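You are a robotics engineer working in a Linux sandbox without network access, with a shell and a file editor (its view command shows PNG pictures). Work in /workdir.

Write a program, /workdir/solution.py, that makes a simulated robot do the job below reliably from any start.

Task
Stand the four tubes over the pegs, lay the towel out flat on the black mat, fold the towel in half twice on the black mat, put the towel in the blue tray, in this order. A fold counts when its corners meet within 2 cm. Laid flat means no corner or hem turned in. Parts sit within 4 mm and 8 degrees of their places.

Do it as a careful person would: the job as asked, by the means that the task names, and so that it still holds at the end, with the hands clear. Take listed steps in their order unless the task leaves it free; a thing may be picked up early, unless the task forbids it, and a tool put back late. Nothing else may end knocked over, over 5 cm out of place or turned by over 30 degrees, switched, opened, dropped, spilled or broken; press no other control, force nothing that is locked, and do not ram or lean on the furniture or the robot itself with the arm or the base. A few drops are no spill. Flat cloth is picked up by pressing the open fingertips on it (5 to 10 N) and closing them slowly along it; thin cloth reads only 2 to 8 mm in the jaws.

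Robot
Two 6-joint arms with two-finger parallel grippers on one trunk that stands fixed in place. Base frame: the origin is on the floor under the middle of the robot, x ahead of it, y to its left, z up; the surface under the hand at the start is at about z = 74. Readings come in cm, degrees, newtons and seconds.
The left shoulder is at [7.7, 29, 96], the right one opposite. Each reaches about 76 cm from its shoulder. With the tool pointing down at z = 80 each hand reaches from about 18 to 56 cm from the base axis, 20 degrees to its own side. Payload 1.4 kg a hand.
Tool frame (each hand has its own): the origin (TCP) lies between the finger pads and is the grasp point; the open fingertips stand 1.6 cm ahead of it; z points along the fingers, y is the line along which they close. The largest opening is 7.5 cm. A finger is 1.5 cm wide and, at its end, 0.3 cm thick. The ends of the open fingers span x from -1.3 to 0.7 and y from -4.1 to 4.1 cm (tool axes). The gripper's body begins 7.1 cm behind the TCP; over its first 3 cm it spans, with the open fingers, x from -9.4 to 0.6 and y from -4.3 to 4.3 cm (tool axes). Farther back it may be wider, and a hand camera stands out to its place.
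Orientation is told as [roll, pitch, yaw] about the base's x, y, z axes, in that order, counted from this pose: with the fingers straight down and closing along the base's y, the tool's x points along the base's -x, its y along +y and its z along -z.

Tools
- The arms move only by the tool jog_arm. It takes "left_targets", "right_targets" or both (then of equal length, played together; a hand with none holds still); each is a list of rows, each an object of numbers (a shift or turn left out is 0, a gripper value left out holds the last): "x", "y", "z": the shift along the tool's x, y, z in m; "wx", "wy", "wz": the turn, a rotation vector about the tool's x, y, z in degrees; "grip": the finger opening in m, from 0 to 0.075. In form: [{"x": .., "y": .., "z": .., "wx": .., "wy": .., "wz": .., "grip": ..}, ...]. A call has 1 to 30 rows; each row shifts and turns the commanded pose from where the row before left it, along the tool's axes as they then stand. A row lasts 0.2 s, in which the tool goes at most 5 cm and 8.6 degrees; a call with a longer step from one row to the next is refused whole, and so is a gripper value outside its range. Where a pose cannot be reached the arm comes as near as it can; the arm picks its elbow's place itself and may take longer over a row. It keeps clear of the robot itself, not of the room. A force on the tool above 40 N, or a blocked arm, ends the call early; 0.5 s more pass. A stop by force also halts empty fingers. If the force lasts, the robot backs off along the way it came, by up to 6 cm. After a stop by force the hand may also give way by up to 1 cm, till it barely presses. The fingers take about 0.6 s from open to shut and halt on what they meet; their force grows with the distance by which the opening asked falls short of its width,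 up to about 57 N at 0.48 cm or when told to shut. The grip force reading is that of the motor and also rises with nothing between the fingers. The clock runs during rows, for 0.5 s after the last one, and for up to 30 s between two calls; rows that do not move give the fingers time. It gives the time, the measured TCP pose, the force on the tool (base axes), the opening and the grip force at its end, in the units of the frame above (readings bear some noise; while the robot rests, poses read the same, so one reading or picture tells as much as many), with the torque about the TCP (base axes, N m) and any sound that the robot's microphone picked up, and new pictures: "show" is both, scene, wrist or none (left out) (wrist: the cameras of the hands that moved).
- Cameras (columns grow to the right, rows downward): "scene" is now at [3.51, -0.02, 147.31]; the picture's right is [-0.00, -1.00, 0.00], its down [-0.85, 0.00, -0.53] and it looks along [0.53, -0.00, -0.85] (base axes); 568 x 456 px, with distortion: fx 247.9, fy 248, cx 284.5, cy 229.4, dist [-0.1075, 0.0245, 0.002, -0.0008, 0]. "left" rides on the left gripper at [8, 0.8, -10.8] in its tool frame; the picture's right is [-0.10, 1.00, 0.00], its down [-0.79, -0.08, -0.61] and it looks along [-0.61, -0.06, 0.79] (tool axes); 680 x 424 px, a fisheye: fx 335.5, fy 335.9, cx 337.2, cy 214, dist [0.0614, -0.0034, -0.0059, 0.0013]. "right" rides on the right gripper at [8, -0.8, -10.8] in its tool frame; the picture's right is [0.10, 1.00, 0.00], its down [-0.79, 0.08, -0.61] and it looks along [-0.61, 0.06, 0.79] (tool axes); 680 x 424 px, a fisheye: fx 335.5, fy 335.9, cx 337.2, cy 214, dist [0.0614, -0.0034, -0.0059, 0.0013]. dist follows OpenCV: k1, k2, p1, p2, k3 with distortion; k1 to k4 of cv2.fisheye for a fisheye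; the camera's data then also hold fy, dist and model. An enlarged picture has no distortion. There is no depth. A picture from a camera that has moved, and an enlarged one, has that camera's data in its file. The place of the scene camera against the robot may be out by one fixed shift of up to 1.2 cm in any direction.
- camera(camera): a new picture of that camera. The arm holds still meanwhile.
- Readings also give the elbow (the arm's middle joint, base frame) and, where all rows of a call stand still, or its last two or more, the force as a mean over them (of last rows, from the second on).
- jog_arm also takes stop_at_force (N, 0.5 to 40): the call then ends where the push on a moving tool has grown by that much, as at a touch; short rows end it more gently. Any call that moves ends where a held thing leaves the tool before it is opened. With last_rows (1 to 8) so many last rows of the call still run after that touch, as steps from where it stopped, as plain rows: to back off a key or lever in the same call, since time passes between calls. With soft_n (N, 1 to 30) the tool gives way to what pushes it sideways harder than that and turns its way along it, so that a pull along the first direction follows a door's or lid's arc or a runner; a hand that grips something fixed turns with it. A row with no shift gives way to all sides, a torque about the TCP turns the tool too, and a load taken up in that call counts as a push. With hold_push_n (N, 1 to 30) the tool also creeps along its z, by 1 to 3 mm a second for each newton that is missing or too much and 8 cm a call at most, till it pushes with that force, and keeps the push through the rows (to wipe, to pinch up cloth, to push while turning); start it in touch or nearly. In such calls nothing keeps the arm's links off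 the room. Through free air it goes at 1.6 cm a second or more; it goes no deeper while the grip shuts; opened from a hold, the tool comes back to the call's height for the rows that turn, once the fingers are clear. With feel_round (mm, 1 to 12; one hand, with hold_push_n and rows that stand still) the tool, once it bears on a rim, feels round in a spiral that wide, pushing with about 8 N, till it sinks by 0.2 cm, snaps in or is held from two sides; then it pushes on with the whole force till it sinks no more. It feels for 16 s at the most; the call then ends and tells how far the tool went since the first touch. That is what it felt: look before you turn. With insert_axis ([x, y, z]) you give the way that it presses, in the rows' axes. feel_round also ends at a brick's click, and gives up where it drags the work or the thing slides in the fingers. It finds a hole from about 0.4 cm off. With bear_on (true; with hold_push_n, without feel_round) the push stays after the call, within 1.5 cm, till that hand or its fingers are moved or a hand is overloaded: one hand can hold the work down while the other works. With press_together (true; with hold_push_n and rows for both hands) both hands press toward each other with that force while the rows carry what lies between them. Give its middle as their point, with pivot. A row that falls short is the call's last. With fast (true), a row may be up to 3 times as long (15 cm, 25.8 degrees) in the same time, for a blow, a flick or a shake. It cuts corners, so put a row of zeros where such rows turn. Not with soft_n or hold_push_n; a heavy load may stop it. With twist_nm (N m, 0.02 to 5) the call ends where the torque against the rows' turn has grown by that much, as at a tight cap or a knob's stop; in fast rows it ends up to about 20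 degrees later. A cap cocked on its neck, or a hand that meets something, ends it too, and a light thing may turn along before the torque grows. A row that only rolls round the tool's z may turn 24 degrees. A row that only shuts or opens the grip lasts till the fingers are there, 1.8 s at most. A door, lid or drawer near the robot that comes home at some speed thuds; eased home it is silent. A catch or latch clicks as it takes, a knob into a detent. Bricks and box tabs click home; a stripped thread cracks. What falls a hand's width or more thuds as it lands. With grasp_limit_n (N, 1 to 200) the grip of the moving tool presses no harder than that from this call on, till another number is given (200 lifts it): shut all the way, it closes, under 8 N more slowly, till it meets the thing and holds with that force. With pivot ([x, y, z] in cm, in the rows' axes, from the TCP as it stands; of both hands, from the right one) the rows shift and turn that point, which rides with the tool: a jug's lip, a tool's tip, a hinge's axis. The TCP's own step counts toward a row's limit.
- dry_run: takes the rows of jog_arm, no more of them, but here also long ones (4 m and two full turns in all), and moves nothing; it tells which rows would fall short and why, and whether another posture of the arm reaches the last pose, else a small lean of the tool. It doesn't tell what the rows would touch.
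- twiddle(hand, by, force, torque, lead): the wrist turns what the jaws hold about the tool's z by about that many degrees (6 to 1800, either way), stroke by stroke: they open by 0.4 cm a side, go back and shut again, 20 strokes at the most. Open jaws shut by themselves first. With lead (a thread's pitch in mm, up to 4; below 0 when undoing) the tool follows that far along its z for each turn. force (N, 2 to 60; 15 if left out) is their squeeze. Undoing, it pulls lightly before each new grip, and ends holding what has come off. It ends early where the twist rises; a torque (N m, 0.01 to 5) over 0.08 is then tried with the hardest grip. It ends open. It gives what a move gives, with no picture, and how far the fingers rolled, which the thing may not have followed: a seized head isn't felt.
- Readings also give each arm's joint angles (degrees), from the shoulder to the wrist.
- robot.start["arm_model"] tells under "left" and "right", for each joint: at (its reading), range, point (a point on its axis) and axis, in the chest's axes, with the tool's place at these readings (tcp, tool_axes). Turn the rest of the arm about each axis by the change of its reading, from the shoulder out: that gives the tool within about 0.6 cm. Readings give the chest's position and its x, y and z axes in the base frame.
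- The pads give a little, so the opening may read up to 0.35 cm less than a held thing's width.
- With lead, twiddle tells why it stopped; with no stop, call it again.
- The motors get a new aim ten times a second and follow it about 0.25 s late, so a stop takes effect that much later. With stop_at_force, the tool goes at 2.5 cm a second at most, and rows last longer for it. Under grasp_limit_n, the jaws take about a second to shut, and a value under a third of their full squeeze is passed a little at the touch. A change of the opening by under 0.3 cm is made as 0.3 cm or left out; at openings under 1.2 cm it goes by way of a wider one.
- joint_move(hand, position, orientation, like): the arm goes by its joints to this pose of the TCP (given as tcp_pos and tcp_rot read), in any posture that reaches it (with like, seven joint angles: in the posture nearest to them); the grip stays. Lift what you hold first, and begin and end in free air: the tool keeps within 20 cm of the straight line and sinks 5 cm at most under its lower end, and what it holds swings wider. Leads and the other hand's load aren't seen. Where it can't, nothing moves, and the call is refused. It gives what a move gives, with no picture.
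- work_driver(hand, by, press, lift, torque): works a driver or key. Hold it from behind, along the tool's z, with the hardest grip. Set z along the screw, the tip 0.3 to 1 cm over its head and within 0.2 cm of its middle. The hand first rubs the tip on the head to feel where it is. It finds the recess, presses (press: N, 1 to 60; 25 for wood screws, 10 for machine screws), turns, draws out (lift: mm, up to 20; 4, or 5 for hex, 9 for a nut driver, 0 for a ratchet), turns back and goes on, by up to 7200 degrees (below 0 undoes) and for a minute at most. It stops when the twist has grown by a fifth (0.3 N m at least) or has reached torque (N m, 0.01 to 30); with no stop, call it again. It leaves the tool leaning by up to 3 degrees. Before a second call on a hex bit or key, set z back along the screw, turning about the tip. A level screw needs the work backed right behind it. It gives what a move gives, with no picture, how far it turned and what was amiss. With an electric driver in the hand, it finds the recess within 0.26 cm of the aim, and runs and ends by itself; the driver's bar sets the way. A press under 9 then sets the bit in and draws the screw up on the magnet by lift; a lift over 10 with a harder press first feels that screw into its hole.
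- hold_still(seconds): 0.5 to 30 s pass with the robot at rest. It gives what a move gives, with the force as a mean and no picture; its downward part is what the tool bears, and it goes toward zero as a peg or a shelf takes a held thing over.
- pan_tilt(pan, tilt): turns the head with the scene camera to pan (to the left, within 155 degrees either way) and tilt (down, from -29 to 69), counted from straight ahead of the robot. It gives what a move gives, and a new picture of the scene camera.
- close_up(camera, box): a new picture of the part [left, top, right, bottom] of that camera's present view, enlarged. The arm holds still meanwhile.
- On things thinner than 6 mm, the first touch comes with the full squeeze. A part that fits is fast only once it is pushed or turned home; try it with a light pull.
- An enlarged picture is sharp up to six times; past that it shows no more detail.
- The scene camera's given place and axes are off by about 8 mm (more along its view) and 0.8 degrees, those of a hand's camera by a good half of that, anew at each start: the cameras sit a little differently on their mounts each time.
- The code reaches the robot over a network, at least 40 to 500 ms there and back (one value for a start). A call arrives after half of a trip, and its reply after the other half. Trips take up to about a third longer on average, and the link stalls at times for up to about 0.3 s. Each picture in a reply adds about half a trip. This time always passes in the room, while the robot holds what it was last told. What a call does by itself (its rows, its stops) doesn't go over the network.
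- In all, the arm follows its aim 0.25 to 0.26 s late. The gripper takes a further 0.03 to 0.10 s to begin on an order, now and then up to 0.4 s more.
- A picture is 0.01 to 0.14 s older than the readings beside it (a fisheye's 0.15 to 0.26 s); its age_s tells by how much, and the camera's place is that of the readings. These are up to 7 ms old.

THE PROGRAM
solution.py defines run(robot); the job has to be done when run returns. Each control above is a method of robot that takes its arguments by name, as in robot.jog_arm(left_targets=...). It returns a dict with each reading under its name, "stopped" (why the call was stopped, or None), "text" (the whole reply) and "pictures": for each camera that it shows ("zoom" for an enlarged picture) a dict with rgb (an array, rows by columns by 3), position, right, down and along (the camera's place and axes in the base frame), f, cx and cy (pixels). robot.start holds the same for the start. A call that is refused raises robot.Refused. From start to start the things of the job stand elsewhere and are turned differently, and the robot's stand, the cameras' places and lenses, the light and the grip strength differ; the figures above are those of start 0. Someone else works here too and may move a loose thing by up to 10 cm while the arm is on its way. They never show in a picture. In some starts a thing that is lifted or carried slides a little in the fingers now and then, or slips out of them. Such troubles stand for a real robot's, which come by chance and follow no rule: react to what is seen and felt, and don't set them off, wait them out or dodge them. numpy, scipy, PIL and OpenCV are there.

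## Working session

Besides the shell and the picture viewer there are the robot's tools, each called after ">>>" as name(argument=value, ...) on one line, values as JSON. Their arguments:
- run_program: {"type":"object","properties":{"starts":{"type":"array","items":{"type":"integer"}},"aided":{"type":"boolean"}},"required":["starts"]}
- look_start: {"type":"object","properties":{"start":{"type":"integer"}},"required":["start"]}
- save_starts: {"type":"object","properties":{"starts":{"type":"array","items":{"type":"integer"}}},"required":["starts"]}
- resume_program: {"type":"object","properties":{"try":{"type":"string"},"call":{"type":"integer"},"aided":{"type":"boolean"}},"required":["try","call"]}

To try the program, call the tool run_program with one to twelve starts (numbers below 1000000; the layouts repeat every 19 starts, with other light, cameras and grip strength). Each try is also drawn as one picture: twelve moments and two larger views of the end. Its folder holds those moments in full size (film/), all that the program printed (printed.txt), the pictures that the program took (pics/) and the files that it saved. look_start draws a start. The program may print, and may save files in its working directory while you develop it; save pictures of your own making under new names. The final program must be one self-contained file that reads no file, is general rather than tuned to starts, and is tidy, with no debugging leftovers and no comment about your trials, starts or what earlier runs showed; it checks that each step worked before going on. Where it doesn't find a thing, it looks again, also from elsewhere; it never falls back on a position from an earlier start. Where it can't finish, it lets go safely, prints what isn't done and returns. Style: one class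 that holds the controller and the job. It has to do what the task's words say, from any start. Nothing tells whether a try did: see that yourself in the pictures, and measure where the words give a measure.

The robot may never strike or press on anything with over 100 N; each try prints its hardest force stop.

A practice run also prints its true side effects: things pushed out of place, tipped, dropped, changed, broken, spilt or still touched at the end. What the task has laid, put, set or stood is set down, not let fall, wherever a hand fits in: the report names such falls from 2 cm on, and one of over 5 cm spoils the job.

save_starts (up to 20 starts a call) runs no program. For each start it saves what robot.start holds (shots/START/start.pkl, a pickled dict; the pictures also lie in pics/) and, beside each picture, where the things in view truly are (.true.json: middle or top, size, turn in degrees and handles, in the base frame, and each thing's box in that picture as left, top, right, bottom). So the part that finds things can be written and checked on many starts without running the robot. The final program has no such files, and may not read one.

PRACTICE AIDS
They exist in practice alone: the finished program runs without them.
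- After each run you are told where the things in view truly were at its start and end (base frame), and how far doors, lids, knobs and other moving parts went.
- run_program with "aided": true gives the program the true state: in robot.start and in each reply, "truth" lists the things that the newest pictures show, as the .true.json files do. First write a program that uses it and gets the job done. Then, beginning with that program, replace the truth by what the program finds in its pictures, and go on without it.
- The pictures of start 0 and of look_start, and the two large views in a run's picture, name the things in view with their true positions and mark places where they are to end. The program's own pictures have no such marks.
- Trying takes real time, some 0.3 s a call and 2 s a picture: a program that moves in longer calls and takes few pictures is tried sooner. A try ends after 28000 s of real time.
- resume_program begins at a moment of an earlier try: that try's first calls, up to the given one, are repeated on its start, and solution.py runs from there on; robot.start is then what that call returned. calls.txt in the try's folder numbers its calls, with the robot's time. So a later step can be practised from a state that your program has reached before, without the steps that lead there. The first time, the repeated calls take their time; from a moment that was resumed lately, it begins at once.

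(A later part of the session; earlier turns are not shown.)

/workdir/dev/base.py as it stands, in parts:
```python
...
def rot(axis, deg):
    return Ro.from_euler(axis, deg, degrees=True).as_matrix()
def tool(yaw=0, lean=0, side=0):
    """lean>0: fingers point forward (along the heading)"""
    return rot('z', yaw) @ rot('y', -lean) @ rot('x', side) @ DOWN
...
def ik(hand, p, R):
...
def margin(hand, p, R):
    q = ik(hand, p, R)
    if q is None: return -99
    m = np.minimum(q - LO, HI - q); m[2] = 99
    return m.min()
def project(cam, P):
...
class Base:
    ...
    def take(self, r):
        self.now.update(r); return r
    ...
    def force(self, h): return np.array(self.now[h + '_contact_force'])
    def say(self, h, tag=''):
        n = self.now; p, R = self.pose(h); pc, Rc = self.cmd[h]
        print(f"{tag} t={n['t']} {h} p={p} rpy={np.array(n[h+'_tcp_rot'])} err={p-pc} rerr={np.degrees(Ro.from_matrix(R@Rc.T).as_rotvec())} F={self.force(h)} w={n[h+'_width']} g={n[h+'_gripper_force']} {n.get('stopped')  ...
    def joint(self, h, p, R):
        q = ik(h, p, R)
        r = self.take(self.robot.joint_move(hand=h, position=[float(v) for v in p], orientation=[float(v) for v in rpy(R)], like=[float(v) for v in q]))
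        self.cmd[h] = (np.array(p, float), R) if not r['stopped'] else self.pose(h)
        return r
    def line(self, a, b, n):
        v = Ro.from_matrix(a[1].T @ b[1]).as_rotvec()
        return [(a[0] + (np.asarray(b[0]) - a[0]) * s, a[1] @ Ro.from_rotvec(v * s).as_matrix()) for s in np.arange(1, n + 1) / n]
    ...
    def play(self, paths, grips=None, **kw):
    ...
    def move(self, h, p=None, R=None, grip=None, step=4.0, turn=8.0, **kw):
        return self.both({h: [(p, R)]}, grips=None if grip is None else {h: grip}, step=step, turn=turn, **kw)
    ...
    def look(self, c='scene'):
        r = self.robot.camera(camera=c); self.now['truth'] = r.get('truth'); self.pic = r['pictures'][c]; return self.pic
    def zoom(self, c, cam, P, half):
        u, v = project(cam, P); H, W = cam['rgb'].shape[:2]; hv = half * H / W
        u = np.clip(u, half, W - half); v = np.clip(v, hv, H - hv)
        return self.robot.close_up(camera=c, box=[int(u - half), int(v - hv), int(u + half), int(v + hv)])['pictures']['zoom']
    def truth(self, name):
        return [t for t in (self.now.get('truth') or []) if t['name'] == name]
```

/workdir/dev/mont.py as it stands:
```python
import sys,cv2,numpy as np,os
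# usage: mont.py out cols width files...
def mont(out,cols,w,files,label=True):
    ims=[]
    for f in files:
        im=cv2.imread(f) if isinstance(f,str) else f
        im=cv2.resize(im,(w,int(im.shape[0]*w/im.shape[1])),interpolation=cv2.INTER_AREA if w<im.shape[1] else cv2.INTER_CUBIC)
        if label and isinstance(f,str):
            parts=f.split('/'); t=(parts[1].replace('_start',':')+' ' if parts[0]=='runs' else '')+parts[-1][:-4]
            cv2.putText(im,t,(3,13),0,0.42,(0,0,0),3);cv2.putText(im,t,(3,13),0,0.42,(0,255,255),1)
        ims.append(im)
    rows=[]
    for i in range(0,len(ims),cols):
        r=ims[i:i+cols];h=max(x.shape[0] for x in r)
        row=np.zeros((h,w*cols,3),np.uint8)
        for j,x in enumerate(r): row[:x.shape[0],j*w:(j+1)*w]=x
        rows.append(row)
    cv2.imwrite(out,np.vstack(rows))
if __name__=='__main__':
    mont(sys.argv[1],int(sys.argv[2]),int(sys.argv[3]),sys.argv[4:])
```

View /workdir/pics/m.png

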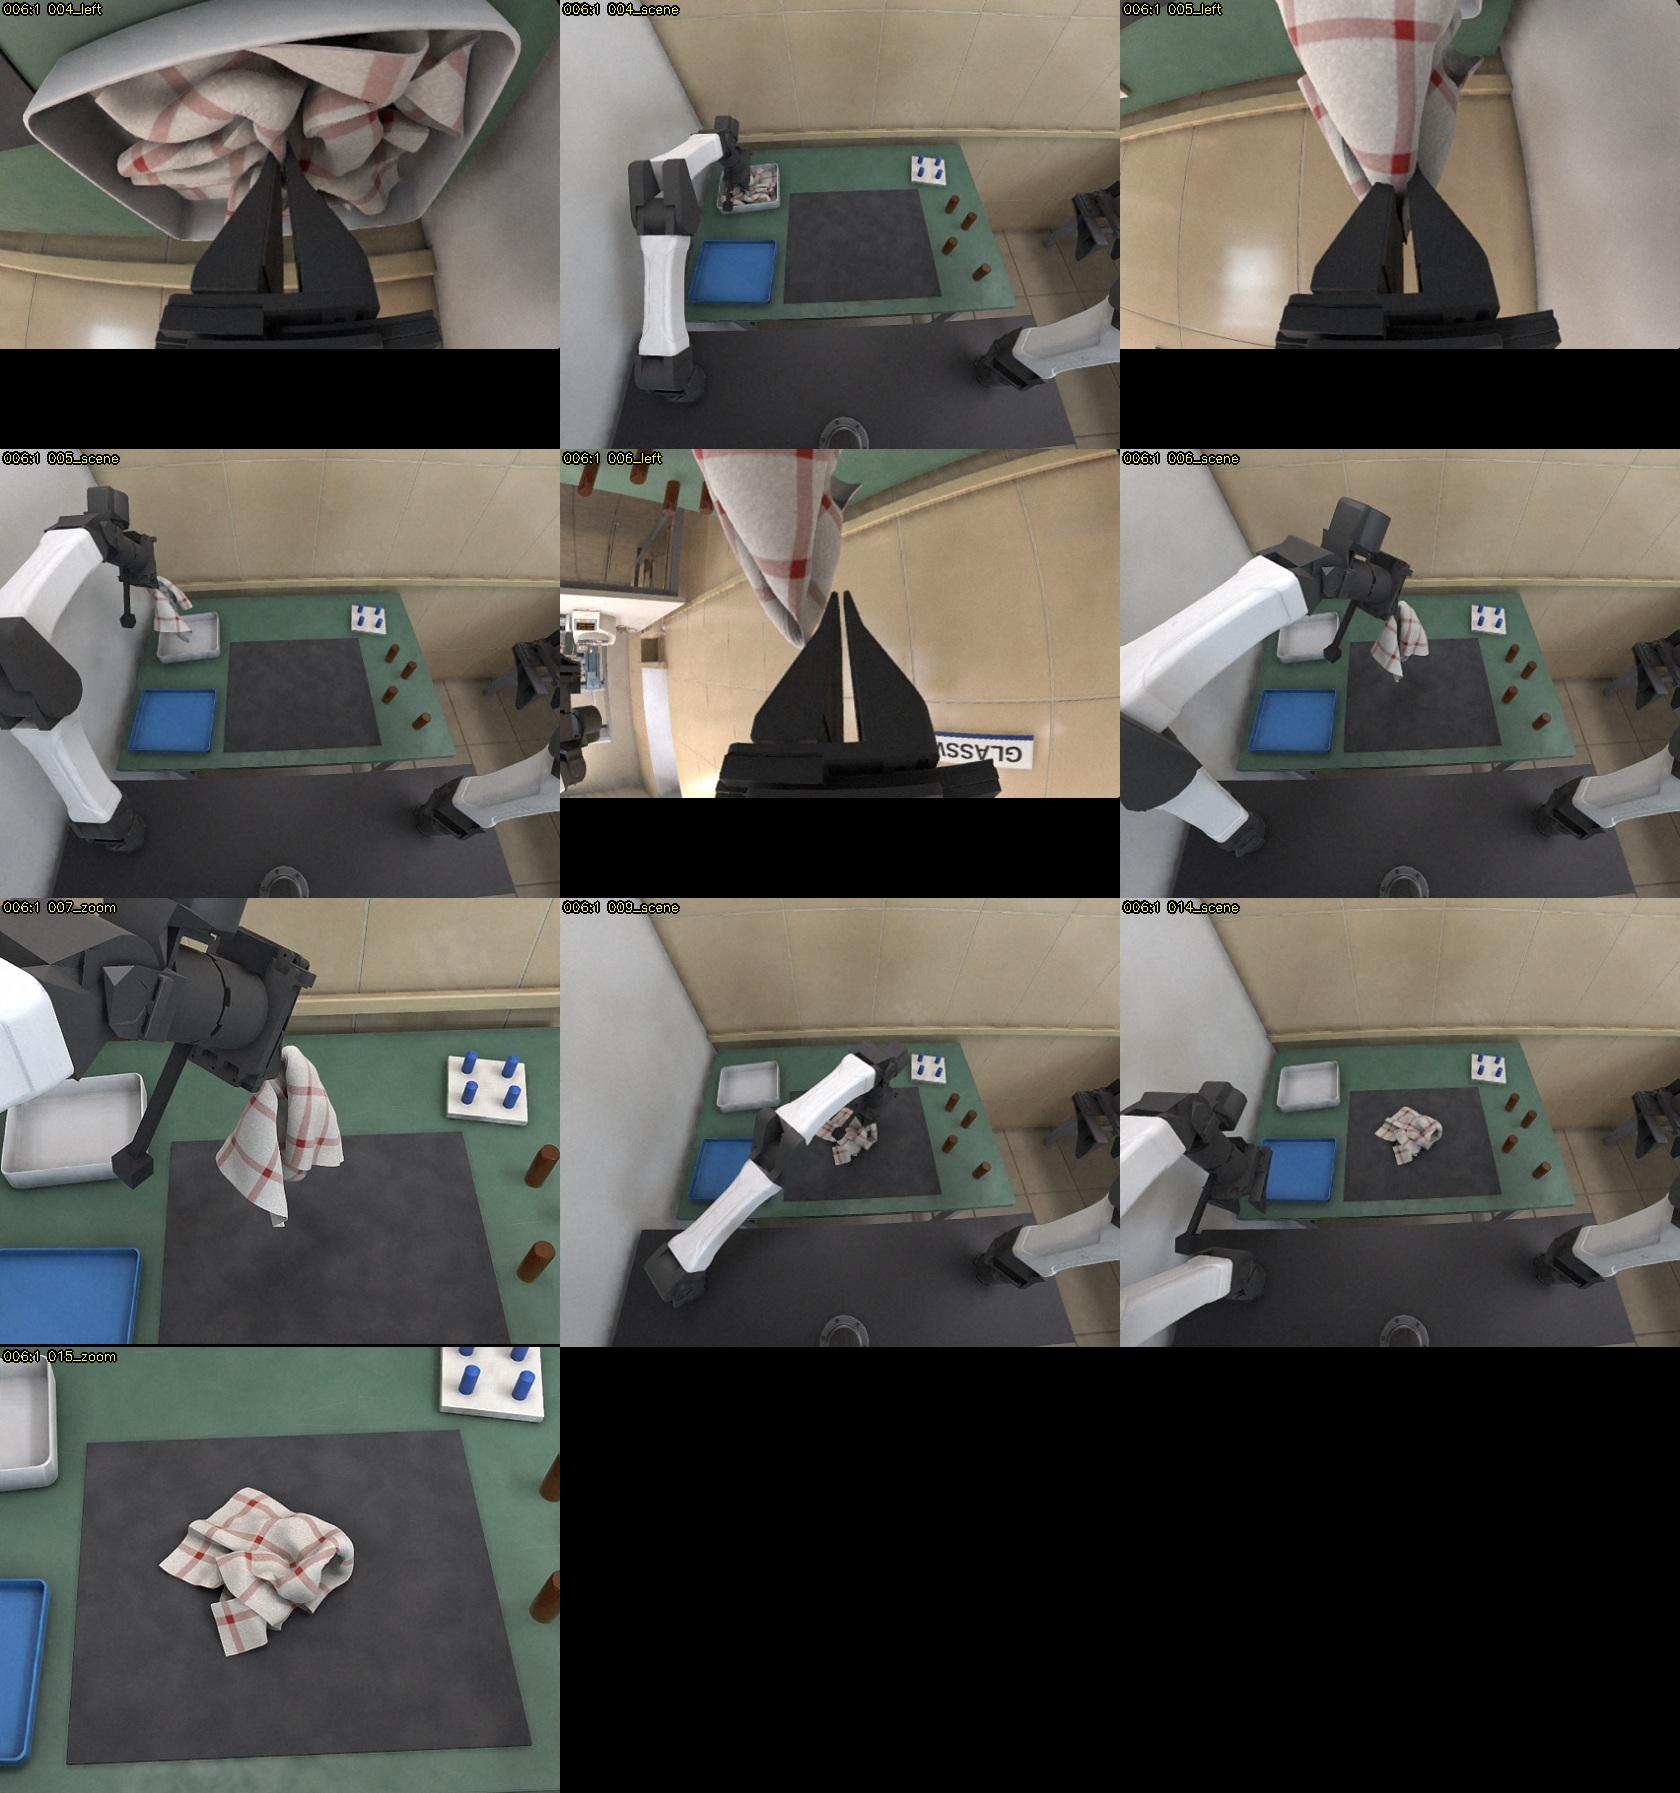

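```bash
cd /workdir; cat runs/006_start1/calls.txt | tail -3; cat > dev/e3.py <<'E'
def run(robot):
    t0=time.time(); b=Base(robot); h='right'
    cam=b.look(); C=np.array(b.truth('towel')[0]['own_corners']); print(C)
    c=C[1]+[1.6,-1.0,0]
    R=tool(30,10)
    b.joint(h,[c[0]-2,c[1]-2,90],R); b.say(h)
    b.move(h,[c[0],c[1],78],grip=3.0); b.say(h); b.look(h)
    r=b.play({h:[b.cmd[h]]*6},hold_push_n=6); print(r['text']); b.say(h); print(time.time()-t0); b.look(h)
    r=b.play({h:[b.cmd[h]]*8},{h:list(np.linspace(3,0,9)[1:])},hold_push_n=6); print(r['text']); b.say(h); print(time.time()-t0); b.look(h)
    p=b.cmd[h][0]
    b.move(h,p+[0,0,4]); b.say(h); b.look(h); print(b.truth('towel'))
    b.move(h,[43,-8,100],tool(30,35)); b.say(h)
    b.move(h,[43,-8,117],tool(30,55)); b.say(h); b.take(robot.hold_still(seconds=0.5))
    cam=b.look(); print(b.truth('towel')); b.zoom('scene',cam,[43,-8,100],130); b.look(h); print(time.time()-t0)
E
cat dev/base.py dev/e3.py > solution.py
```

```text
12 27.7 s joint_move
13 28.1 s camera
14 28.6 s close_up
```

>>> resume_program(try="006_start1", call=12, aided=true)

```text
start 1: the program ran to its end; ended at 48 s after 16 calls; force stops 0; side effects: none; picture: runs/007_start1/film.png
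truly, at the start (base frame, cm): peg drainer middle [68.2, -32.3, 76.5], turned -11.0 degrees; rinsed tube middle [46.2, -39.5, 77.3], turned 118.0 degrees; rinsed tube middle [52.4, -36.0, 77.3], turned 145.0 degrees; rinsed tube middle [30.0, -38.7, 77.3], turned -11.0 degrees; rinsed tube middle [38.3, -31.7, 77.3], turned 26.0 degrees; towel middle [61.9, 27.5, 75.9], its own corners [[57.2, 32.6, 77.2], [57.3, 18.4, 74.5], [70.6, 19.3, 74.5], [68.7, 36.3, 74.8]], 31% lying open; black mat top [43.0, -6.5, 74.3], turned -90.0 degrees; tray top [34.4, 28.4, 74.4], turned -92.0 degrees; blue tray middle [34.4, 28.4, 75.1], turned -92.0 degrees; low tub middle [62.4, 27.4, 76.0], turned -85.0 degrees
truly, at the end (base frame, cm): peg drainer middle [68.2, -32.3, 76.5], turned -11.0 degrees; rinsed tube middle [46.2, -39.5, 77.3], turned 118.0 degrees; rinsed tube middle [52.4, -36.0, 77.3], turned 145.0 degrees; rinsed tube middle [30.0, -38.7, 77.3], turned -11.0 degrees; rinsed tube middle [38.3, -31.7, 77.3], turned 26.0 degrees; towel middle [44.1, -5.2, 76.1], its own corners [[44.4, 6.2, 75.3], [34.8, -0.1, 74.4], [49.9, -0.3, 74.4], [46.4, -0.7, 74.4]], 25% lying open; black mat top [43.0, -6.5, 74.3], turned -90.0 degrees; tray top [34.4, 28.4, 74.4], turned -92.0 degrees; blue tray middle [34.4, 28.4, 75.1], turned -92.0 degrees
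0.05]
right_width: 3.02
right_gripper_force: 0.0
right_joint angles: [43.3, 44.7, 0.0, 90.4, 34.6, 91.6, 12.5]
right_elbow: [21.0, -15.91, 114.8]
right joints allow a turn about the tool's z of: [100.0, -130.0]
chest position: [-0.01, -0.01, 96.0]
chest axes: [[1.0, 0.0, 0.0], [0.0, 1.0, 0.0], [0.0, 0.0, 1.0]]
head pan, tilt: [-2.3, 59.0]
 t=34.6 right p=[36.35 -0.71 77.24] rpy=[  0.7 -10.4  30.6] err=[ 0.05  0.49 -0.76] rerr=[0.8  0.   0.72] F=[-2.  -0.9  2.7] w=3.02 g=0.0 
6.386850595474243
t: 38.4
left_tcp_pos: [18.07, 28.06, 95.17]
left_tcp_rot: [0.6, 0.3, 0.1]
left_contact_force: [3.1, -1.5, 2.2]
left_mean force: [3.15, -2.15, 2.17]
left_wrist_torque: [0.14, 0.05, 0.09]
left_width: 4.97
left_gripper_force: 0.1
left_joint angles: [7.3, -23.4, 0.0, 129.6, 74.2, 90.6, 7.3]
left_elbow: [-2.39, 31.08, 120.21]
right_tcp_pos: [36.65, -0.89, 76.11]
right_tcp_rot: [0.2, -10.3, 30.3]
right_contact_force: [-7.5, -6.2, 8.7]
right_mean force: [-5.79, -4.52, 6.3]
right_wrist_torque: [0.0, -0.09, -0.01]
right_width: 0.0
right_gripper_force: 41.8
right_joint angles: [43.0, 46.3, 0.0, 90.3, 33.3, 92.0, 12.5]
right_elbow: [21.39, -15.6, 114.19]
right joints allow a turn about the tool's z of: [100.0, -130.0]
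chest position: [-0.02, -0.01, 96.0]
chest axes: [[1.0, 0.0, 0.0001], [0.0, 1.0, 0.0], [-0.0001, 0.0, 1.0]]
head pan, tilt: [-2.3, 59.0]
 t=38.4 right p=[36.65 -0.89 76.11] rpy=[  0.2 -10.3  30.3] err=[ 0.35  0.31 -1.89] rerr=[ 0.32 -0.16  0.34] F=[-7.5 -6.2  8.7] w=0.0 g=41.8 
13.993387699127197
 t=40.0 right p=[36.48 -1.08 76.73] rpy=[-0.1 -9.  30.4] err=[ 0.18  0.12 -5.27] rerr=[-0.59  0.81  0.38] F=[-0.2 -0.9 -4. ] w=0.0 g=42.7 
[{'name': 'towel', 'centre': [44.1, -5.2, 76.1], 'corners': [[42.8, -13.2, 75.9], [53.5, -3.4, 75.0], [44.4, 6.2, 75.3], [34.8, -0.1, 74.4]], 'top_z': 81.0, 'own_corners': [[44.4, 6.2, 75.3], [34.8, -0.1, 74.4], [49.9, -0.3, 74.4], [46.4, -0.7, 74.4]], 'lies_open': 0.25}]
 t=42.6 right p=[43.54 -7.82 95.25] rpy=[ -0.3 -33.4  29.1] err=[ 0.54  0.18 -4.75] rerr=[-1.    1.27 -1.07] F=[1.3 0.9 0. ] w=0.0 g=41.9 
 t=44.4 right p=[ 44.14  -7.46 112.47] rpy=[  0.8 -55.1  29. ] err=[ 1.14  0.54 -4.53] rerr=[ 0.45  0.14 -0.34] F=[ 0.2  0.1 -3.4] w=0.0 g=42.4 
[{'name': 'towel', 'centre': [44.1, -5.2, 76.1], 'corners': [[42.8, -13.2, 75.9], [53.5, -3.4, 75.0], [44.4, 6.2, 75.3], [34.8, -0.1, 74.4]], 'top_z': 81.0, 'own_corners': [[44.4, 6.2, 75.3], [34.8, -0.1, 74.4], [49.9, -0.3, 74.4], [46.4, -0.7, 74.4]], 'lies_open': 0.25}]
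25.25610661506653
```

```bash
cd /workdir; head -24 runs/007_start1/printed.txt | cut -c1-250; P=runs/007_start1/pics; python3 dev/mont.py pics/m.png 2 680 $(ls $P/*right.png | tail -n 5|head -4)
```

```text
[[44.4  6.2 75.2]
 [34.7 -0.2 74.4]
 [49.9 -0.3 74.4]
 [46.4 -0.7 74.4]]
 t=30.2 right p=[33.33 -3.63 90.21] rpy=[ 0.6 -8.6 32. ] err=[-0.97 -0.43  0.21] rerr=[-0.21  1.51  2.1 ] F=[-6.4 -5.1 -2. ] w=7.5 g=0.0 
 t=32.0 right p=[35.99 -1.   78.86] rpy=[ 0.6 -9.9 30.7] err=[-0.31  0.2   0.86] rerr=[0.46 0.38 0.8 ] F=[0.3 1.  2.2] w=3.02 g=0.0 
t: 34.6
left_tcp_pos: [18.09, 28.05, 95.18]
left_tcp_rot: [0.6, 0.2, 0.0]
left_contact_force: [3.4, -2.3, 1.2]
left_mean force: [3.53, -2.24, 2.48]
left_wrist_torque: [0.09, 0.04, 0.04]
left_width: 4.97
left_gripper_force: 0.1
left_joint angles: [7.3, -23.4, 0.0, 129.5, 74.2, 90.6, 7.3]
left_elbow: [-2.39, 31.08, 120.21]
right_tcp_pos: [36.35, -0.71, 77.24]
right_tcp_rot: [0.7, -10.4, 30.6]
right_contact_force: [-2.0, -0.9, 2.7]
right_mean force: [-2.16, -1.1, 2.71]
right_wrist_torque: [-0.05, 0.12, 0.05]
right_width: 3.02
right_gripper_force: 0.0
right_joint angles: [43.3, 44.7, 0.0, 90.4, 34.6, 91.6, 12.5]
```

View /workdir/pics/m.png

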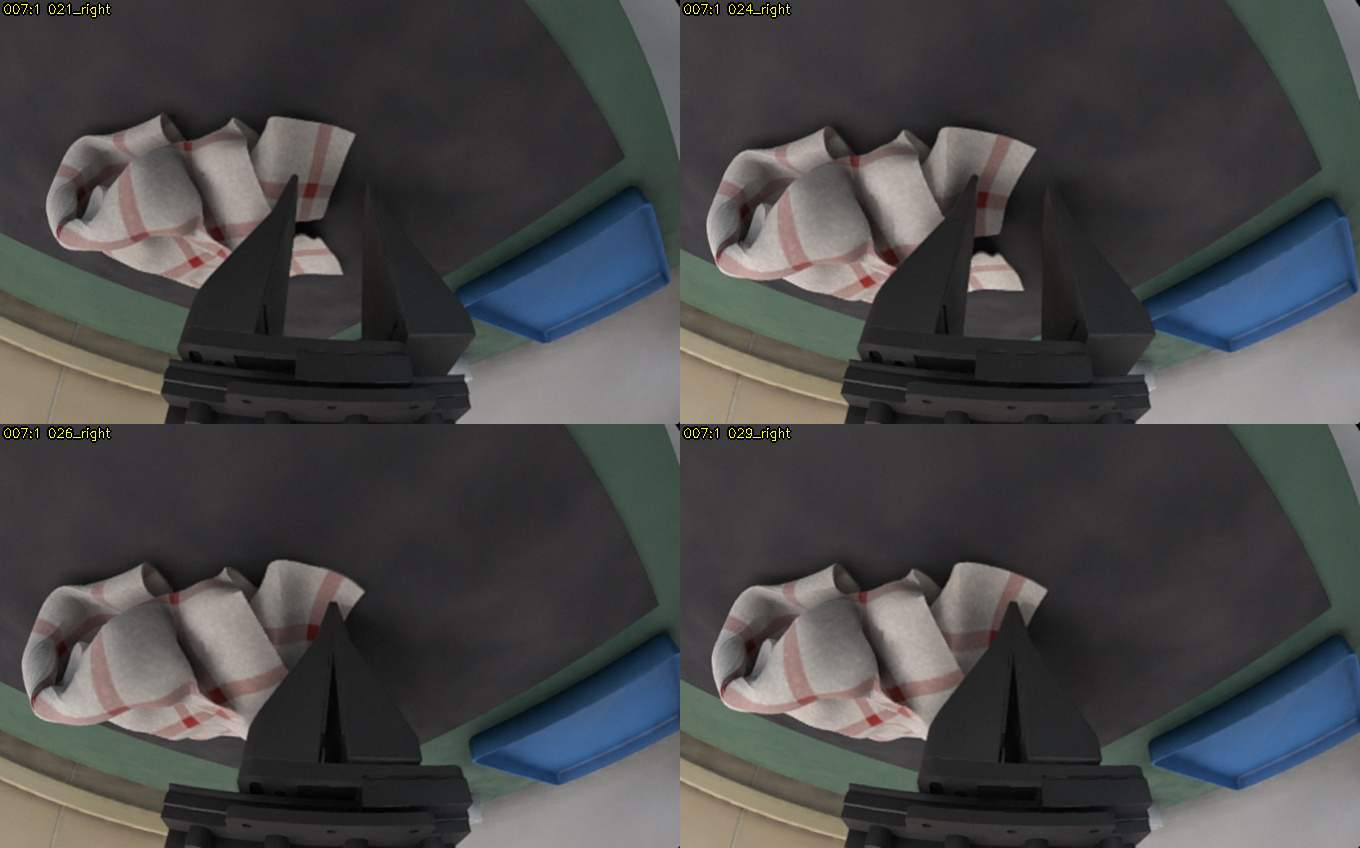

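```bash
cd /workdir; cat > dev/util.py <<'E'
import sys,json,glob,os; sys.path.insert(0,'/workdir/dev')
from base import *
from mont import mont
def load(f):
    c=json.load(open(f[:-4]+'.json'))
    c={k:(np.array(v,float) if isinstance(v,list) else v) for k,v in c.items()}
    c['rgb']=cv2.imread(f)[:,:,::-1].copy(); return c
def truth(i):
    d={}
    for c in ['scene','left','right']:
        for o in json.load(open(f'/workdir/shots/{i%19}/pics/000_{c}.true.json'))['things']:
            o=dict(o);o.pop('box',None); d[json.dumps(o)]=o
    T={}
    for o in d.values(): T.setdefault(o['name'],[]).append(o)
    return T
def rect(c,size,yaw,z,n=20):
    k=np.array([[1,1],[-1,1],[-1,-1],[1,-1],[1,1]])*np.array(size[:2])/2
    P=np.vstack([np.linspace(k[i],k[i+1],n,endpoint=False) for i in range(4)])
    return np.c_[P@rot('z',yaw)[:2,:2].T+c[:2],np.full(len(P),z)]
E
cat > dev/t_ov.py <<'E'
from util import *
ims=[]
for f,s in [('runs/007_start1/pics/021_right.png',1),('runs/007_start1/pics/026_right.png',1),('runs/005_start1/pics/028_right.png',1),('runs/005_start1/pics/032_left.png',1),('shots/3/pics/000_left.png',3),('shots/3/pics/000_right.png',3),('shots/6/pics/000_left.png',6),('shots/6/pics/000_right.png',6),('runs/006_start1/pics/015_zoom.png',1)]:
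    c=load(f);T=truth(s);im=c['rgb'][:,:,::-1].copy()
    m=T['black mat'][0]; L=[rect(m['top'],m['size'],m['yaw'],74.3)]
    for n in ['blue tray','low tub','peg drainer']:
        for m in T.get(n,[]): L.append(rect(m['centre'],m['size'],m['yaw'],m['foot_top_z'][1] if n!='peg drainer' else 75))
    for m in T['rinsed tube']:
        a=np.linspace(0,6.28,20); L.append(np.c_[m['centre'][0]+1.35*np.cos(a),m['centre'][1]+1.35*np.sin(a),a*0+80.5])
    for P in L: cv2.polylines(im,[project(c,P).round().astype(np.int32)],True,(0,255,0),1)
    ims.append(im)
mont('pics/m.png',3,600,ims)
E
python3 dev/t_ov.py
```

```text
(no output)
```

View /workdir/pics/m.png

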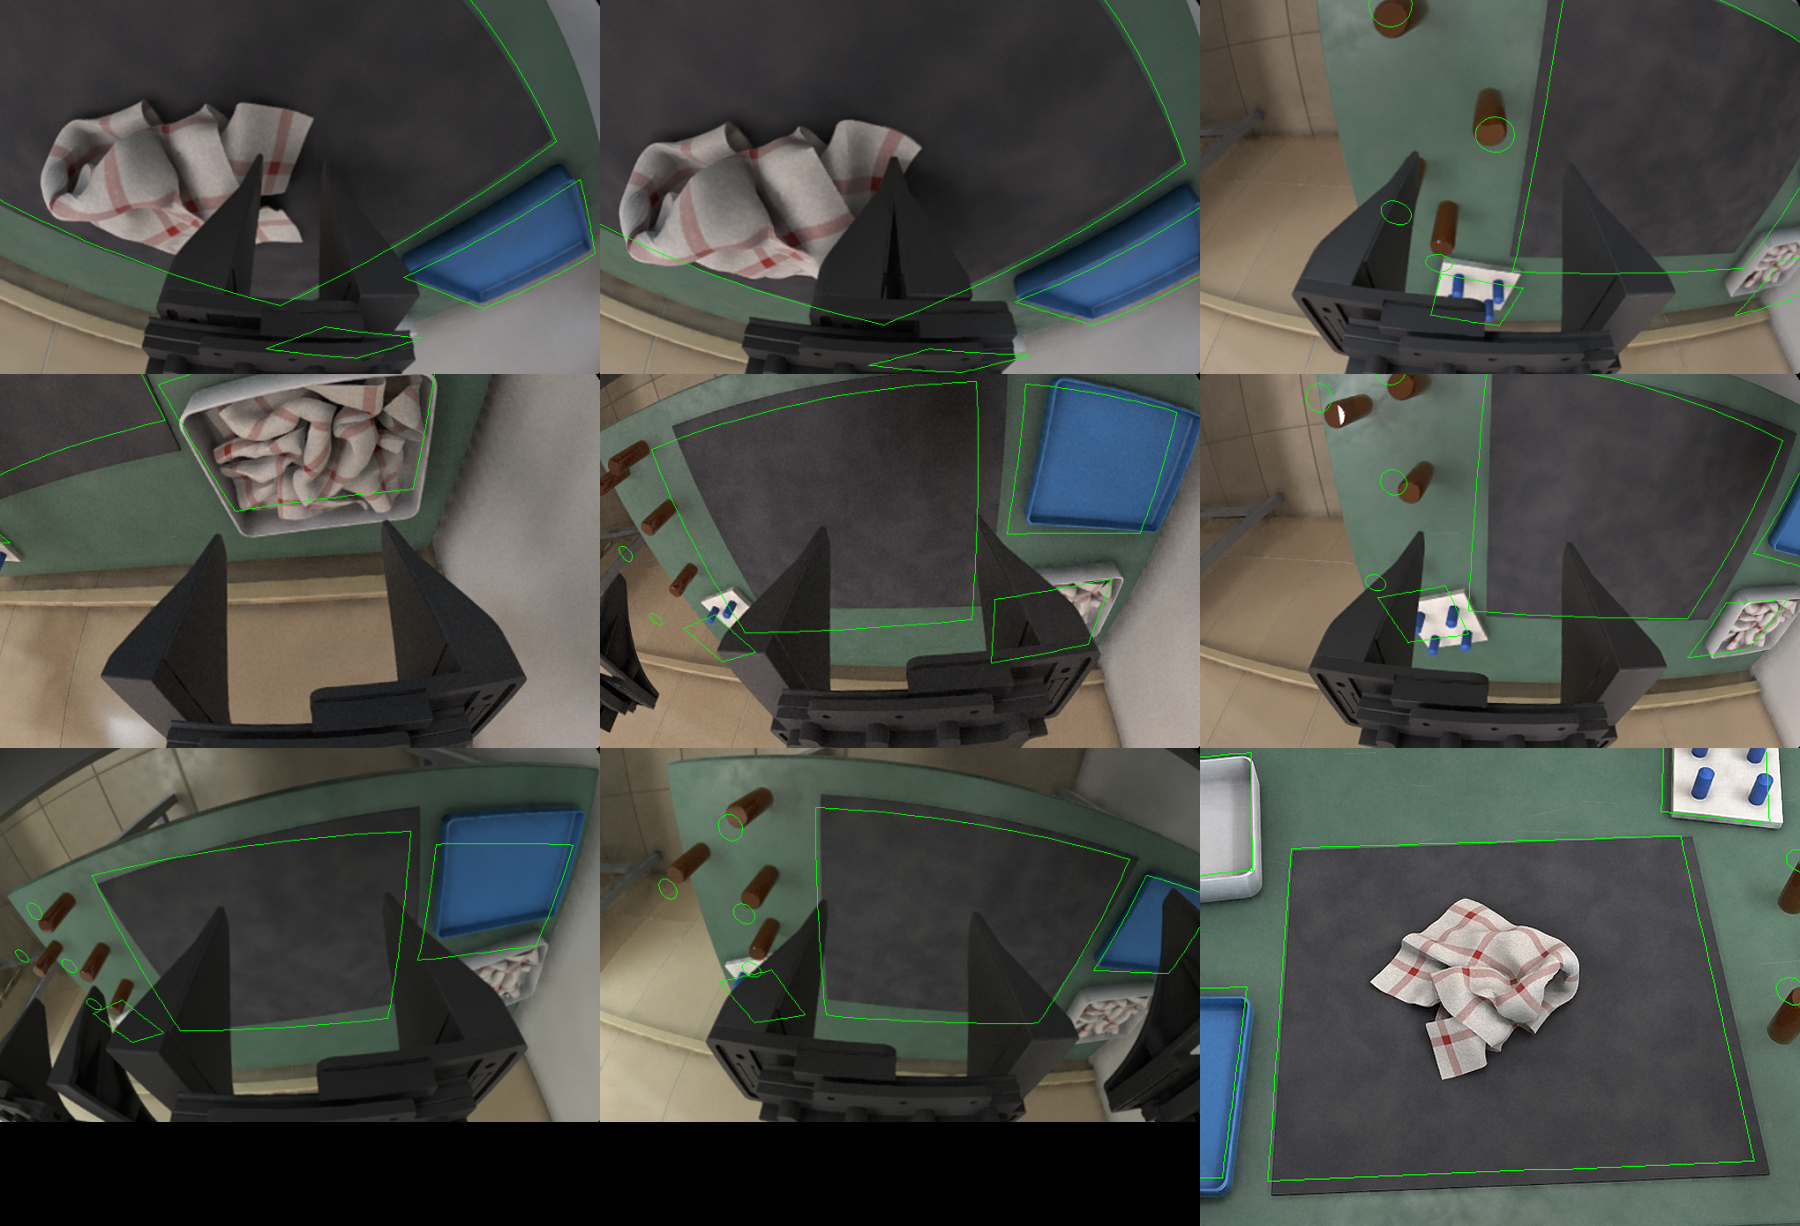

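```bash
cd /workdir; cat > dev/e4.py <<'E'
def run(robot):
    t0=time.time(); b=Base(robot)
    m=np.array(b.truth('black mat')[0]['top']); rng=np.random.default_rng(1); log=[]
    b.joint('left',[18,28,95],tool(0)); b.joint('right',[18,-30,95],tool(0))
    log.append(('scene',b.look(),None,None))
    for h,s in (('left',1),('right',-1)):
        k=0
        while k<22:
            p=np.array([m[0]+rng.uniform(-14,8),m[1]+s*rng.uniform(-6,14),rng.uniform(80,96)])
            a=np.degrees(np.arctan2(p[1]-30*s,p[0]-6))
            R=tool(a+rng.uniform(-90,90),rng.uniform(-25,25),rng.uniform(-20,20))
            if margin(h,p,R)<8 or (p+R@[8,0,-10.8])[2]<87 or (p+R@[0,0,-25])[1]>m[1]+30: continue
            if k and min(margin(h,*x) for x in b.line(b.cmd[h],(p,R),20))<3: continue
            if k==0: b.joint(h,p,R)
            else: b.move(h,p,R,step=4.8,turn=8.4)
            k+=1
            b.take(robot.hold_still(seconds=0.5))
            cam=b.look(h); now={k_:v for k_,v in b.now.items() if k_.startswith(h)}
            log.append((h,cam,now,b.cmd[h]))
            print(h, np.array(now[h+'_joint angles'])-ik(h,p,R), b.force(h))
        b.joint(h,[18,28*s,95],tool(0))
    pickle.dump(log,open('log.pkl','wb')); print(time.time()-t0)
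E
cat dev/base.py dev/e4.py > solution.py
```

```text
(no output)
```

>>> run_program(starts=[1,3,6], aided=true)

```text
start 1: the program ran to its end; ended at 208 s after 137 calls; force stops 0; side effects: none; picture: runs/008_start1/film.png
truly, at the start (base frame, cm): peg drainer middle [68.2, -32.3, 76.5], turned -11.0 degrees; rinsed tube middle [46.2, -39.5, 77.3], turned 118.0 degrees; rinsed tube middle [52.4, -36.0, 77.3], turned 145.0 degrees; rinsed tube middle [30.0, -38.7, 77.3], turned -11.0 degrees; rinsed tube middle [38.3, -31.7, 77.3], turned 26.0 degrees; towel middle [61.9, 27.5, 75.9], its own corners [[57.2, 32.6, 77.2], [57.3, 18.4, 74.5], [70.6, 19.3, 74.5], [68.7, 36.3, 74.8]], 31% lying open; black mat top [43.0, -6.5, 74.3], turned -90.0 degrees; tray top [34.4, 28.4, 74.4], turned -92.0 degrees; blue tray middle [34.4, 28.4, 75.1], turned -92.0 degrees; low tub middle [62.4, 27.4, 76.0], turned -85.0 degrees
truly, at the end (base frame, cm): peg drainer middle [68.2, -32.3, 76.5], turned -11.0 degrees; rinsed tube middle [46.2, -39.5, 77.3], turned 118.0 degrees; rinsed tube middle [52.4, -36.0, 77.3], turned 145.0 degrees; rinsed tube middle [30.0, -38.7, 77.3], turned -11.0 degrees; rinsed tube middle [38.3, -31.7, 77.3], turned 26.0 degrees; towel middle [61.9, 27.5, 75.9], its own corners [[57.2, 32.6, 77.2], [57.3, 18.4, 74.5], [70.6, 19.3, 74.5], [68.7, 36.3, 74.8]], 31% lying open; black mat top [43.0, -6.5, 74.3], turned -90.0 degrees; tray top [34.4, 28.4, 74.4], turned -92.0 degrees; blue tray middle [34.4, 28.4, 75.1], turned -92.0 degrees
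0.75 -0.96] [-4.8  3.4  0.1]
left [-0.33 -0.06  0.   -0.53  0.38 -1.1   0.58] [ 5.1 -4.7  2.8]
left [ 0.23  1.37  0.   -1.02  0.78  0.95 -0.66] [ 6.6 -5.4  1.4]
left [-0.5  -1.18  0.    0.85 -0.44 -0.75 -0.91] [-7.4  8.5 -0.3]
left [-0.03  1.59  0.   -1.05  0.71  0.34  0.41] [ 6.2 -9.8  0.3]
left [ 0.    1.3   0.   -0.59 -0.41 -0.55 -0.82] [ 4.9 -5.2 -0.8]
left [-0.48 -0.77  0.    0.14 -0.06  1.08  0.39] [-8.3  6.9  0.7]
left [ 0.28  2.08  0.    0.55  0.84 -0.79 -0.65] [ 2.3 -2.6 -3.3]
left [-0.03 -0.73  0.    0.11 -0.31  1.03  0.84] [-3.8  4.9 -1. ]
left [ 0.25  2.19  0.   -1.07  0.63  0.88 -0.73] [ 7.9 -6.2 -1.3]
left [-0.22  1.89  0.   -0.94  0.8  -0.94  0.58] [ 5.8 -4.9 -1.5]
left [ 0.1   1.7   0.   -0.41  0.26 -1.16  0.55] [ 5.2 -8.7 -3.1]
left [ 0.24  1.51  0.   -0.44  0.17  0.74 -0.74] [ 6.5 -6.2 -1.3]
left [-0.62 -1.19  0.    0.67 -0.3   0.79  0.51] [-6.2  6.9 -0.8]
left [ 0.09  1.46  0.   -0.23  0.28 -0.82 -0.67] [ 6.3 -4.6 -0.3]
left [-0.43  0.82  0.   -0.32  0.75  0.56  0.43] [ 5.  -4.  -0.9]
right [ 0.1  -0.87  0.    1.1   0.89 -0.69  0.41] [-3.5 -4.9 -2.1]
right [ 0.19 -1.16  0.    0.63 -0.72  0.65 -0.59] [-7.5 -3.2 -1. ]
right [ 0.43  1.05  0.   -0.52  0.96 -0.58  0.77] [5.3 4.7 0.6]
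right [ 0.11 -0.99  0.    1.25 -0.12 -0.86 -0.7 ] [-4.  -4.1 -0.6]
right [ 0.06 -1.52  0.    1.37 -1.25  0.58  0.68] [-7.4 -2.2  0.4]
right [-0.03 -0.05  0.   -0.46 -0.4  -0.96 -0.39] [ 4.4  2.  -1.7]
right [ 0.27 -1.25  0.    0.48  1.08 -0.85 -0.6 ] [-6.  -1.6  1.8]
right [ 0.35  1.27  0.   -0.48 -0.86  0.87  0.74] [ 5.2  1.7 -2.4]
right [-0.47 -1.2   0.    0.84 -0.9  -0.72 -0.77] [-8.4 -2.3 -1.9]
right [-0.45 -0.8   0.    0.31  0.98  0.56 -0.83] [-5.2 -2.1  0.1]
right [-0.07  1.48  0.   -0.48 -0.84 -0.56  0.61] [ 7.1  6.5 -2.2]
right [-0.05  1.11  0.   -1.22  1.17  0.43  0.51] [5.6 4.3 0.8]
right [ 0.23 -1.15  0.    0.76 -0.27  0.95 -0.77] [-8.  -0.3 -0.4]
right [-0.27  1.05  0.   -0.14  0.39 -0.87  0.51] [ 4.3  7.1 -1.8]
right [-0.16  1.18  0.    0.75 -0.5   0.32 -1.03] [ 1.6  0.1 -1.9]
right [-0.46 -0.83  0.   -0.17  0.22  0.69  0.34] [-14.5  -3.3  -2.2]
right [-0.4   1.3   0.    0.05  0.27 -0.84 -1.13] [5.2 4.3 0.4]
right [-0.19  1.3   0.   -0.57  0.65 -1.05  0.23] [ 5.9  4.9 -1.1]
right [-0.17 -1.44  0.    1.46 -1.02  0.51  0.5 ] [-9.7 -2.7 -3. ]
right [-0.56  0.74  0.   -0.37  0.67 -1.01 -0.97] [6.5 3.2 0. ]
right [-0.12  1.29  0.   -0.51 -0.72 -0.9   0.66] [ 6.   4.3 -2.1]
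right [-0.08 -0.06  0.   -0.03  0.44  0.77 -0.79] [3.5 1.4 0.4]
165.01008796691895

start 3: the program ran to its end; ended at 236 s after 137 calls; force stops 0; side effects: none; picture: runs/008_start3/film.png
truly, at the start (base frame, cm): peg drainer middle [62.3, -29.4, 76.5], turned 109.0 degrees; rinsed tube middle [26.5, -30.2, 77.3], turned -111.0 degrees; rinsed tube middle [50.4, -34.0, 77.3], turned -137.0 degrees; rinsed tube middle [28.7, -37.2, 77.3], turned -163.0 degrees; rinsed tube middle [37.0, -30.3, 77.3], turned -27.0 degrees; towel middle [59.8, 31.7, 75.9], its own corners [[55.1, 36.9, 77.2], [55.0, 22.7, 74.5], [68.4, 23.4, 74.5], [66.7, 40.4, 74.8]], 31% lying open; black mat top [43.0, -1.5, 74.3], turned -90.0 degrees; tray top [35.1, 34.4, 74.4], turned -94.0 degrees; blue tray middle [35.1, 34.4, 75.1], turned -94.0 degrees; low tub middle [60.2, 31.6, 76.0], turned -86.0 degrees
truly, at the end (base frame, cm): peg drainer middle [62.3, -29.4, 76.5], turned 109.0 degrees; rinsed tube middle [26.5, -30.2, 77.3], turned -111.0 degrees; rinsed tube middle [50.4, -34.0, 77.3], turned -137.0 degrees; rinsed tube middle [28.7, -37.2, 77.3], turned -163.0 degrees; rinsed tube middle [37.0, -30.3, 77.3], turned -27.0 degrees; towel middle [59.8, 31.7, 75.9], its own corners [[55.1, 36.9, 77.2], [55.0, 22.7, 74.5], [68.4, 23.4, 74.5], [66.7, 40.4, 74.8]], 31% lying open; black mat top [43.0, -1.5, 74.3], turned -90.0 degrees; tray top [35.1, 34.4, 74.4], turned -94.0 degrees; blue tray middle [35.1, 34.4, 75.1], turned -94.0 degrees
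.93] [10.1 -9.9  0.8]
left [-0.31  1.22  0.   -0.75  1.01 -0.27 -0.68] [ 7.6 -4.6 -0.6]
left [-0.33 -0.77  0.   -0.05  0.07 -0.87  0.91] [-6.5 13.1 -0.8]
left [ 0.41  1.32  0.   -0.4   0.71  1.14 -0.82] [ 8.7 -3.5 -1.4]
left [-0.4  -1.02  0.    0.23  0.01 -1.13  0.71] [-7.6  7.7 -1.1]
left [ 0.33  1.35  0.   -1.15  0.82  1.15 -0.03] [ 6.2 -5.1  1.5]
left [ 0.44 -1.17  0.   -1.54  1.3   1.35 -0.85] [0.3 0.3 2.8]
left [-0.33  1.72  0.    0.88  0.83 -0.75  0.82] [ 0.3  0.7 -4.2]
left [-0.23  1.09  0.   -0.96  1.32 -0.9   0.77] [ 4.8 -7.2  1.3]
left [ 0.33  1.57  0.   -1.59  0.03 -0.06 -0.81] [ 6.3 -5.   0.5]
left [-0.4  -0.88  0.    1.13  0.86  1.24  0.83] [-5.8  4.9  0.8]
left [-0.03 -1.27  0.    0.75 -0.25 -0.95  0.71] [-5.7 11.5 -0.6]
left [ 0.25  1.62  0.   -0.8   1.15  0.94 -0.69] [ 9.6 -5.5 -0.5]
left [ 0.03 -1.42  0.    1.18 -0.58  0.96  0.84] [-7.6  7.4 -0.4]
left [ 0.3   1.59  0.   -0.34  1.06  1.05 -0.67] [-1.   1.1 -2. ]
left [ 0.44  1.34  0.   -0.45  0.72  1.3  -0.69] [ 6.7 -5.4 -1.2]
right [ 0.38 -0.79  0.    1.12  0.43  0.7   0.82] [-8.6 -6.3 -1.1]
right [-0.45  0.89  0.   -0.33  0.83 -1.2  -0.81] [ 4.5  6.  -0.7]
right [ 0.07 -1.08  0.    0.99 -0.69  1.02  0.93] [-11.1  -5.5   0.9]
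right [ 0.5   1.95  0.   -0.85  0.67 -0.83 -0.56] [ 8.1  2.2 -3.2]
right [-0.32  0.66  0.    0.66 -0.36 -0.64  0.81] [ 1.8  1.  -1.3]
right [-0.42 -1.41  0.    1.22 -0.92  0.78  1.12] [-11.4 -10.8  -2.4]
right [-0.55 -1.08  0.    0.79 -0.84 -0.99 -0.75] [ -4.  -11.5   0.2]
right [ 0.1   0.12  0.    0.84 -0.83  1.07  1.13] [-5. -2. -3.]
right [-0.23 -1.22  0.    0.73  0.52 -0.84  0.79] [-4.1 -6.4  0.1]
right [ 0.31  1.49  0.   -0.76  0.76 -0.58  0.76] [ 4.8  5.9 -0.3]
right [-0.37 -0.87  0.    0.7  -0.76 -1.08 -0.42] [-2.6 -6.8  0.8]
right [ 0.47 -0.89  0.    0.56 -0.58  0.65  1.06] [-7.1 -6.4 -0.6]
right [-0.21 -0.94  0.   -0.92  1.36 -1.18 -0.51] [ 0.2 -2.7  2.7]
right [ 0.19  1.68  0.   -1.13  1.05  0.5   0.89] [ 4.9  6.7 -1.6]
right [ 0.37 -0.45  0.   -1.15  1.13 -0.68 -0.8 ] [0.8 1.5 2.4]
right [-0.1   1.18  0.   -0.36 -1.46 -0.72  1.08] [4.8 5.5 1.1]
right [ 0.41 -1.37  0.    1.13 -0.83  0.75 -0.52] [-10.1  -7.4  -1.1]
right [ 0.57  1.4   0.   -0.59  0.53 -0.68  1.07] [5.6 5.9 1.4]
right [ 0.33 -0.56  0.    0.38 -0.51 -0.91 -0.22] [-4.4 -6.2 -0.4]
right [ 0.23 -1.46  0.    1.28 -1.03  0.88  0.88] [-8.3 -3.3 -0.7]
right [-0.14  0.41  0.   -0.22 -1.18 -0.71 -0.4 ] [ 2.9  1.3 -0.3]
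right [ 0.35 -1.4   0.    1.01  0.39 -0.75 -0.53] [-5.9 -1.7  1.8]
182.565527677536

start 6: the program ran to its end; ended at 166 s after 137 calls; force stops 0; side effects: none; picture: runs/008_start6/film.png
truly, at the start (base frame, cm): peg drainer middle [62.3, -33.4, 76.5], turned 22.0 degrees; rinsed tube middle [40.8, -29.6, 77.3], turned 3.0 degrees; rinsed tube middle [49.6, -30.5, 77.3], turned 83.0 degrees; rinsed tube middle [30.8, -29.5, 77.3], turned -57.0 degrees; rinsed tube middle [38.0, -39.5, 77.3], turned 110.0 degrees; towel middle [61.9, 34.8, 75.9], its own corners [[56.7, 39.5, 77.2], [58.1, 25.3, 74.5], [71.3, 27.4, 74.5], [67.9, 44.1, 74.8]], 31% lying open; black mat top [48.0, -1.5, 74.3], turned -90.0 degrees; tray top [40.2, 32.9, 74.4], turned -90.0 degrees; blue tray middle [40.2, 32.9, 75.1], turned -90.0 degrees
truly, at the end (base frame, cm): peg drainer middle [62.3, -33.4, 76.5], turned 22.0 degrees; rinsed tube middle [40.8, -29.6, 77.3], turned 3.0 degrees; rinsed tube middle [49.6, -30.5, 77.3], turned 83.0 degrees; rinsed tube middle [30.8, -29.5, 77.3], turned -57.0 degrees; rinsed tube middle [38.0, -39.5, 77.3], turned 110.0 degrees; towel middle [61.9, 34.8, 75.9], its own corners [[56.7, 39.5, 77.2], [58.1, 25.3, 74.5], [71.3, 27.4, 74.5], [67.9, 44.1, 74.8]], 31% lying open; black mat top [48.0, -1.5, 74.3], turned -90.0 degrees; tray top [40.2, 32.9, 74.4], turned -90.0 degrees; blue tray middle [40.2, 32.9, 75.1], turned -90.0 degrees
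 -5.9 -0.7]
left [ 0.08 -0.97  0.    1.02  0.43  1.21 -0.99] [-10.    4.7  -0.4]
left [-0.29 -0.27  0.   -1.2   0.84 -1.19  0.74] [ 3.2 -1.2  2.3]
left [ 0.4   1.45  0.   -0.82  0.5   0.95 -0.77] [ 7.8 -4.9  1.9]
left [-0.19 -0.81  0.    0.96 -0.72 -0.96 -0.69] [-9.3  7.4 -0.2]
left [ 0.09  1.37  0.   -0.63  0.91 -0.57  0.58] [ 6.4 -8.9  1.6]
left [ 0.14  1.51  0.   -0.42 -0.8  -0.45 -1.  ] [ 8.8 -5.6 -0.2]
left [-0.42 -1.33  0.    1.69  0.04  1.08  0.42] [-9.4  6.   0.8]
left [ 0.29  1.69  0.    0.67  0.8  -0.91 -0.9 ] [ 2.2 -1.1 -2.6]
left [-0.1  -1.66  0.    1.28 -0.76  1.13  0.72] [-13.    9.1   0.1]
left [-0.22  0.55  0.    1.22  0.27  1.25 -1.07] [-3.6  3.7 -2.8]
left [ 0.32  1.82  0.   -0.81  0.83  1.19 -1.28] [ 9.3 -5.7 -0.8]
left [-0.24  1.38  0.   -0.29  0.53 -1.02  0.18] [ 9.2 -4.5 -2. ]
left [-0.12  1.76  0.   -0.6   0.59 -1.16  0.51] [ 7.5 -7.1 -1.9]
left [ 0.35  1.57  0.   -0.62  0.58  1.02 -1.18] [ 7.7 -4.8 -0.4]
left [-0.51 -1.23  0.    0.71 -0.41  1.19  0.43] [-11.6   6.6  -1.3]
right [ 0.38 -0.75  0.    0.83 -0.45 -1.    0.87] [-8.7 -7.9 -0.3]
right [ 0.4   1.81  0.   -0.81  0.79  0.71  0.87] [ 6.9  6.4 -1. ]
right [ 0.39 -0.17  0.   -0.67  0.99 -0.94 -1.01] [5.  2.9 1.7]
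right [-0.44  1.15  0.   -0.82 -0.24 -1.22  0.61] [7.  6.6 1.6]
right [ 0.07 -0.69  0.    0.73  0.39 -0.9  -0.81] [-7.1 -4.5 -2. ]
right [ 0.26 -1.48  0.    1.75 -0.71 -1.06 -0.63] [-5.5 -7.3 -0.8]
right [ 0.22 -1.64  0.    1.14 -1.31  0.98  0.89] [-8.1 -2.7 -0.7]
right [-0.35  0.65  0.   -0.55 -0.19 -0.99 -0.88] [ 6.1  1.7 -0.9]
right [ 0.33 -1.09  0.    0.63  0.65 -1.05 -0.99] [-7.4 -2.7  1.1]
right [ 0.34  1.7   0.   -0.61 -0.03  1.07  0.33] [ 4.5  2.4 -2.7]
right [-0.59 -0.97  0.    0.46 -0.16 -0.69 -0.98] [-13.3  -6.2  -3.7]
right [-0.36 -0.57  0.   -0.13  1.55  0.97 -1.07] [-11.8  -4.6  -0.1]
right [-0.38  1.4   0.   -1.2   1.16  0.93  0.8 ] [7.6 3.5 1.7]
right [ 0.45 -1.38  0.    0.12  0.26  1.2  -0.91] [-9.  -1.4  0.4]
right [-0.16  2.05  0.   -1.13  0.93 -1.15  0.94] [ 5.7  8.8 -1.6]
right [ 0.25 -0.2   0.    0.36 -0.15  0.78 -0.98] [-8.3 -5.9 -3.8]
right [-0.31  1.83  0.   -0.84  0.82  0.64  0.92] [7.9 5.8 0.5]
right [ 0.24  1.96  0.   -0.78  0.62 -0.97  0.84] [ 7.3  6.6 -1.1]
right [ 0.48 -1.25  0.    0.87 -0.55 -0.87 -0.84] [-12.   -6.5  -0.3]
right [-0.53  1.48  0.   -0.3  -0.27 -0.8   0.41] [ 3.7  3.2 -1.3]
right [ 0.03  2.07  0.   -1.2   1.15  1.03 -1.11] [ 9.6  5.3 -2.7]
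right [ 0.29  1.46  0.   -0.7   0.85 -0.84  0.75] [ 6.4  5.1 -0.5]
147.6561975479126
```

```bash
cd /workdir; ls runs
```

```text
002_start1
003_start1
004_start1
005_start1
006_start1
007_start1
008_start1
008_start3
008_start6
```

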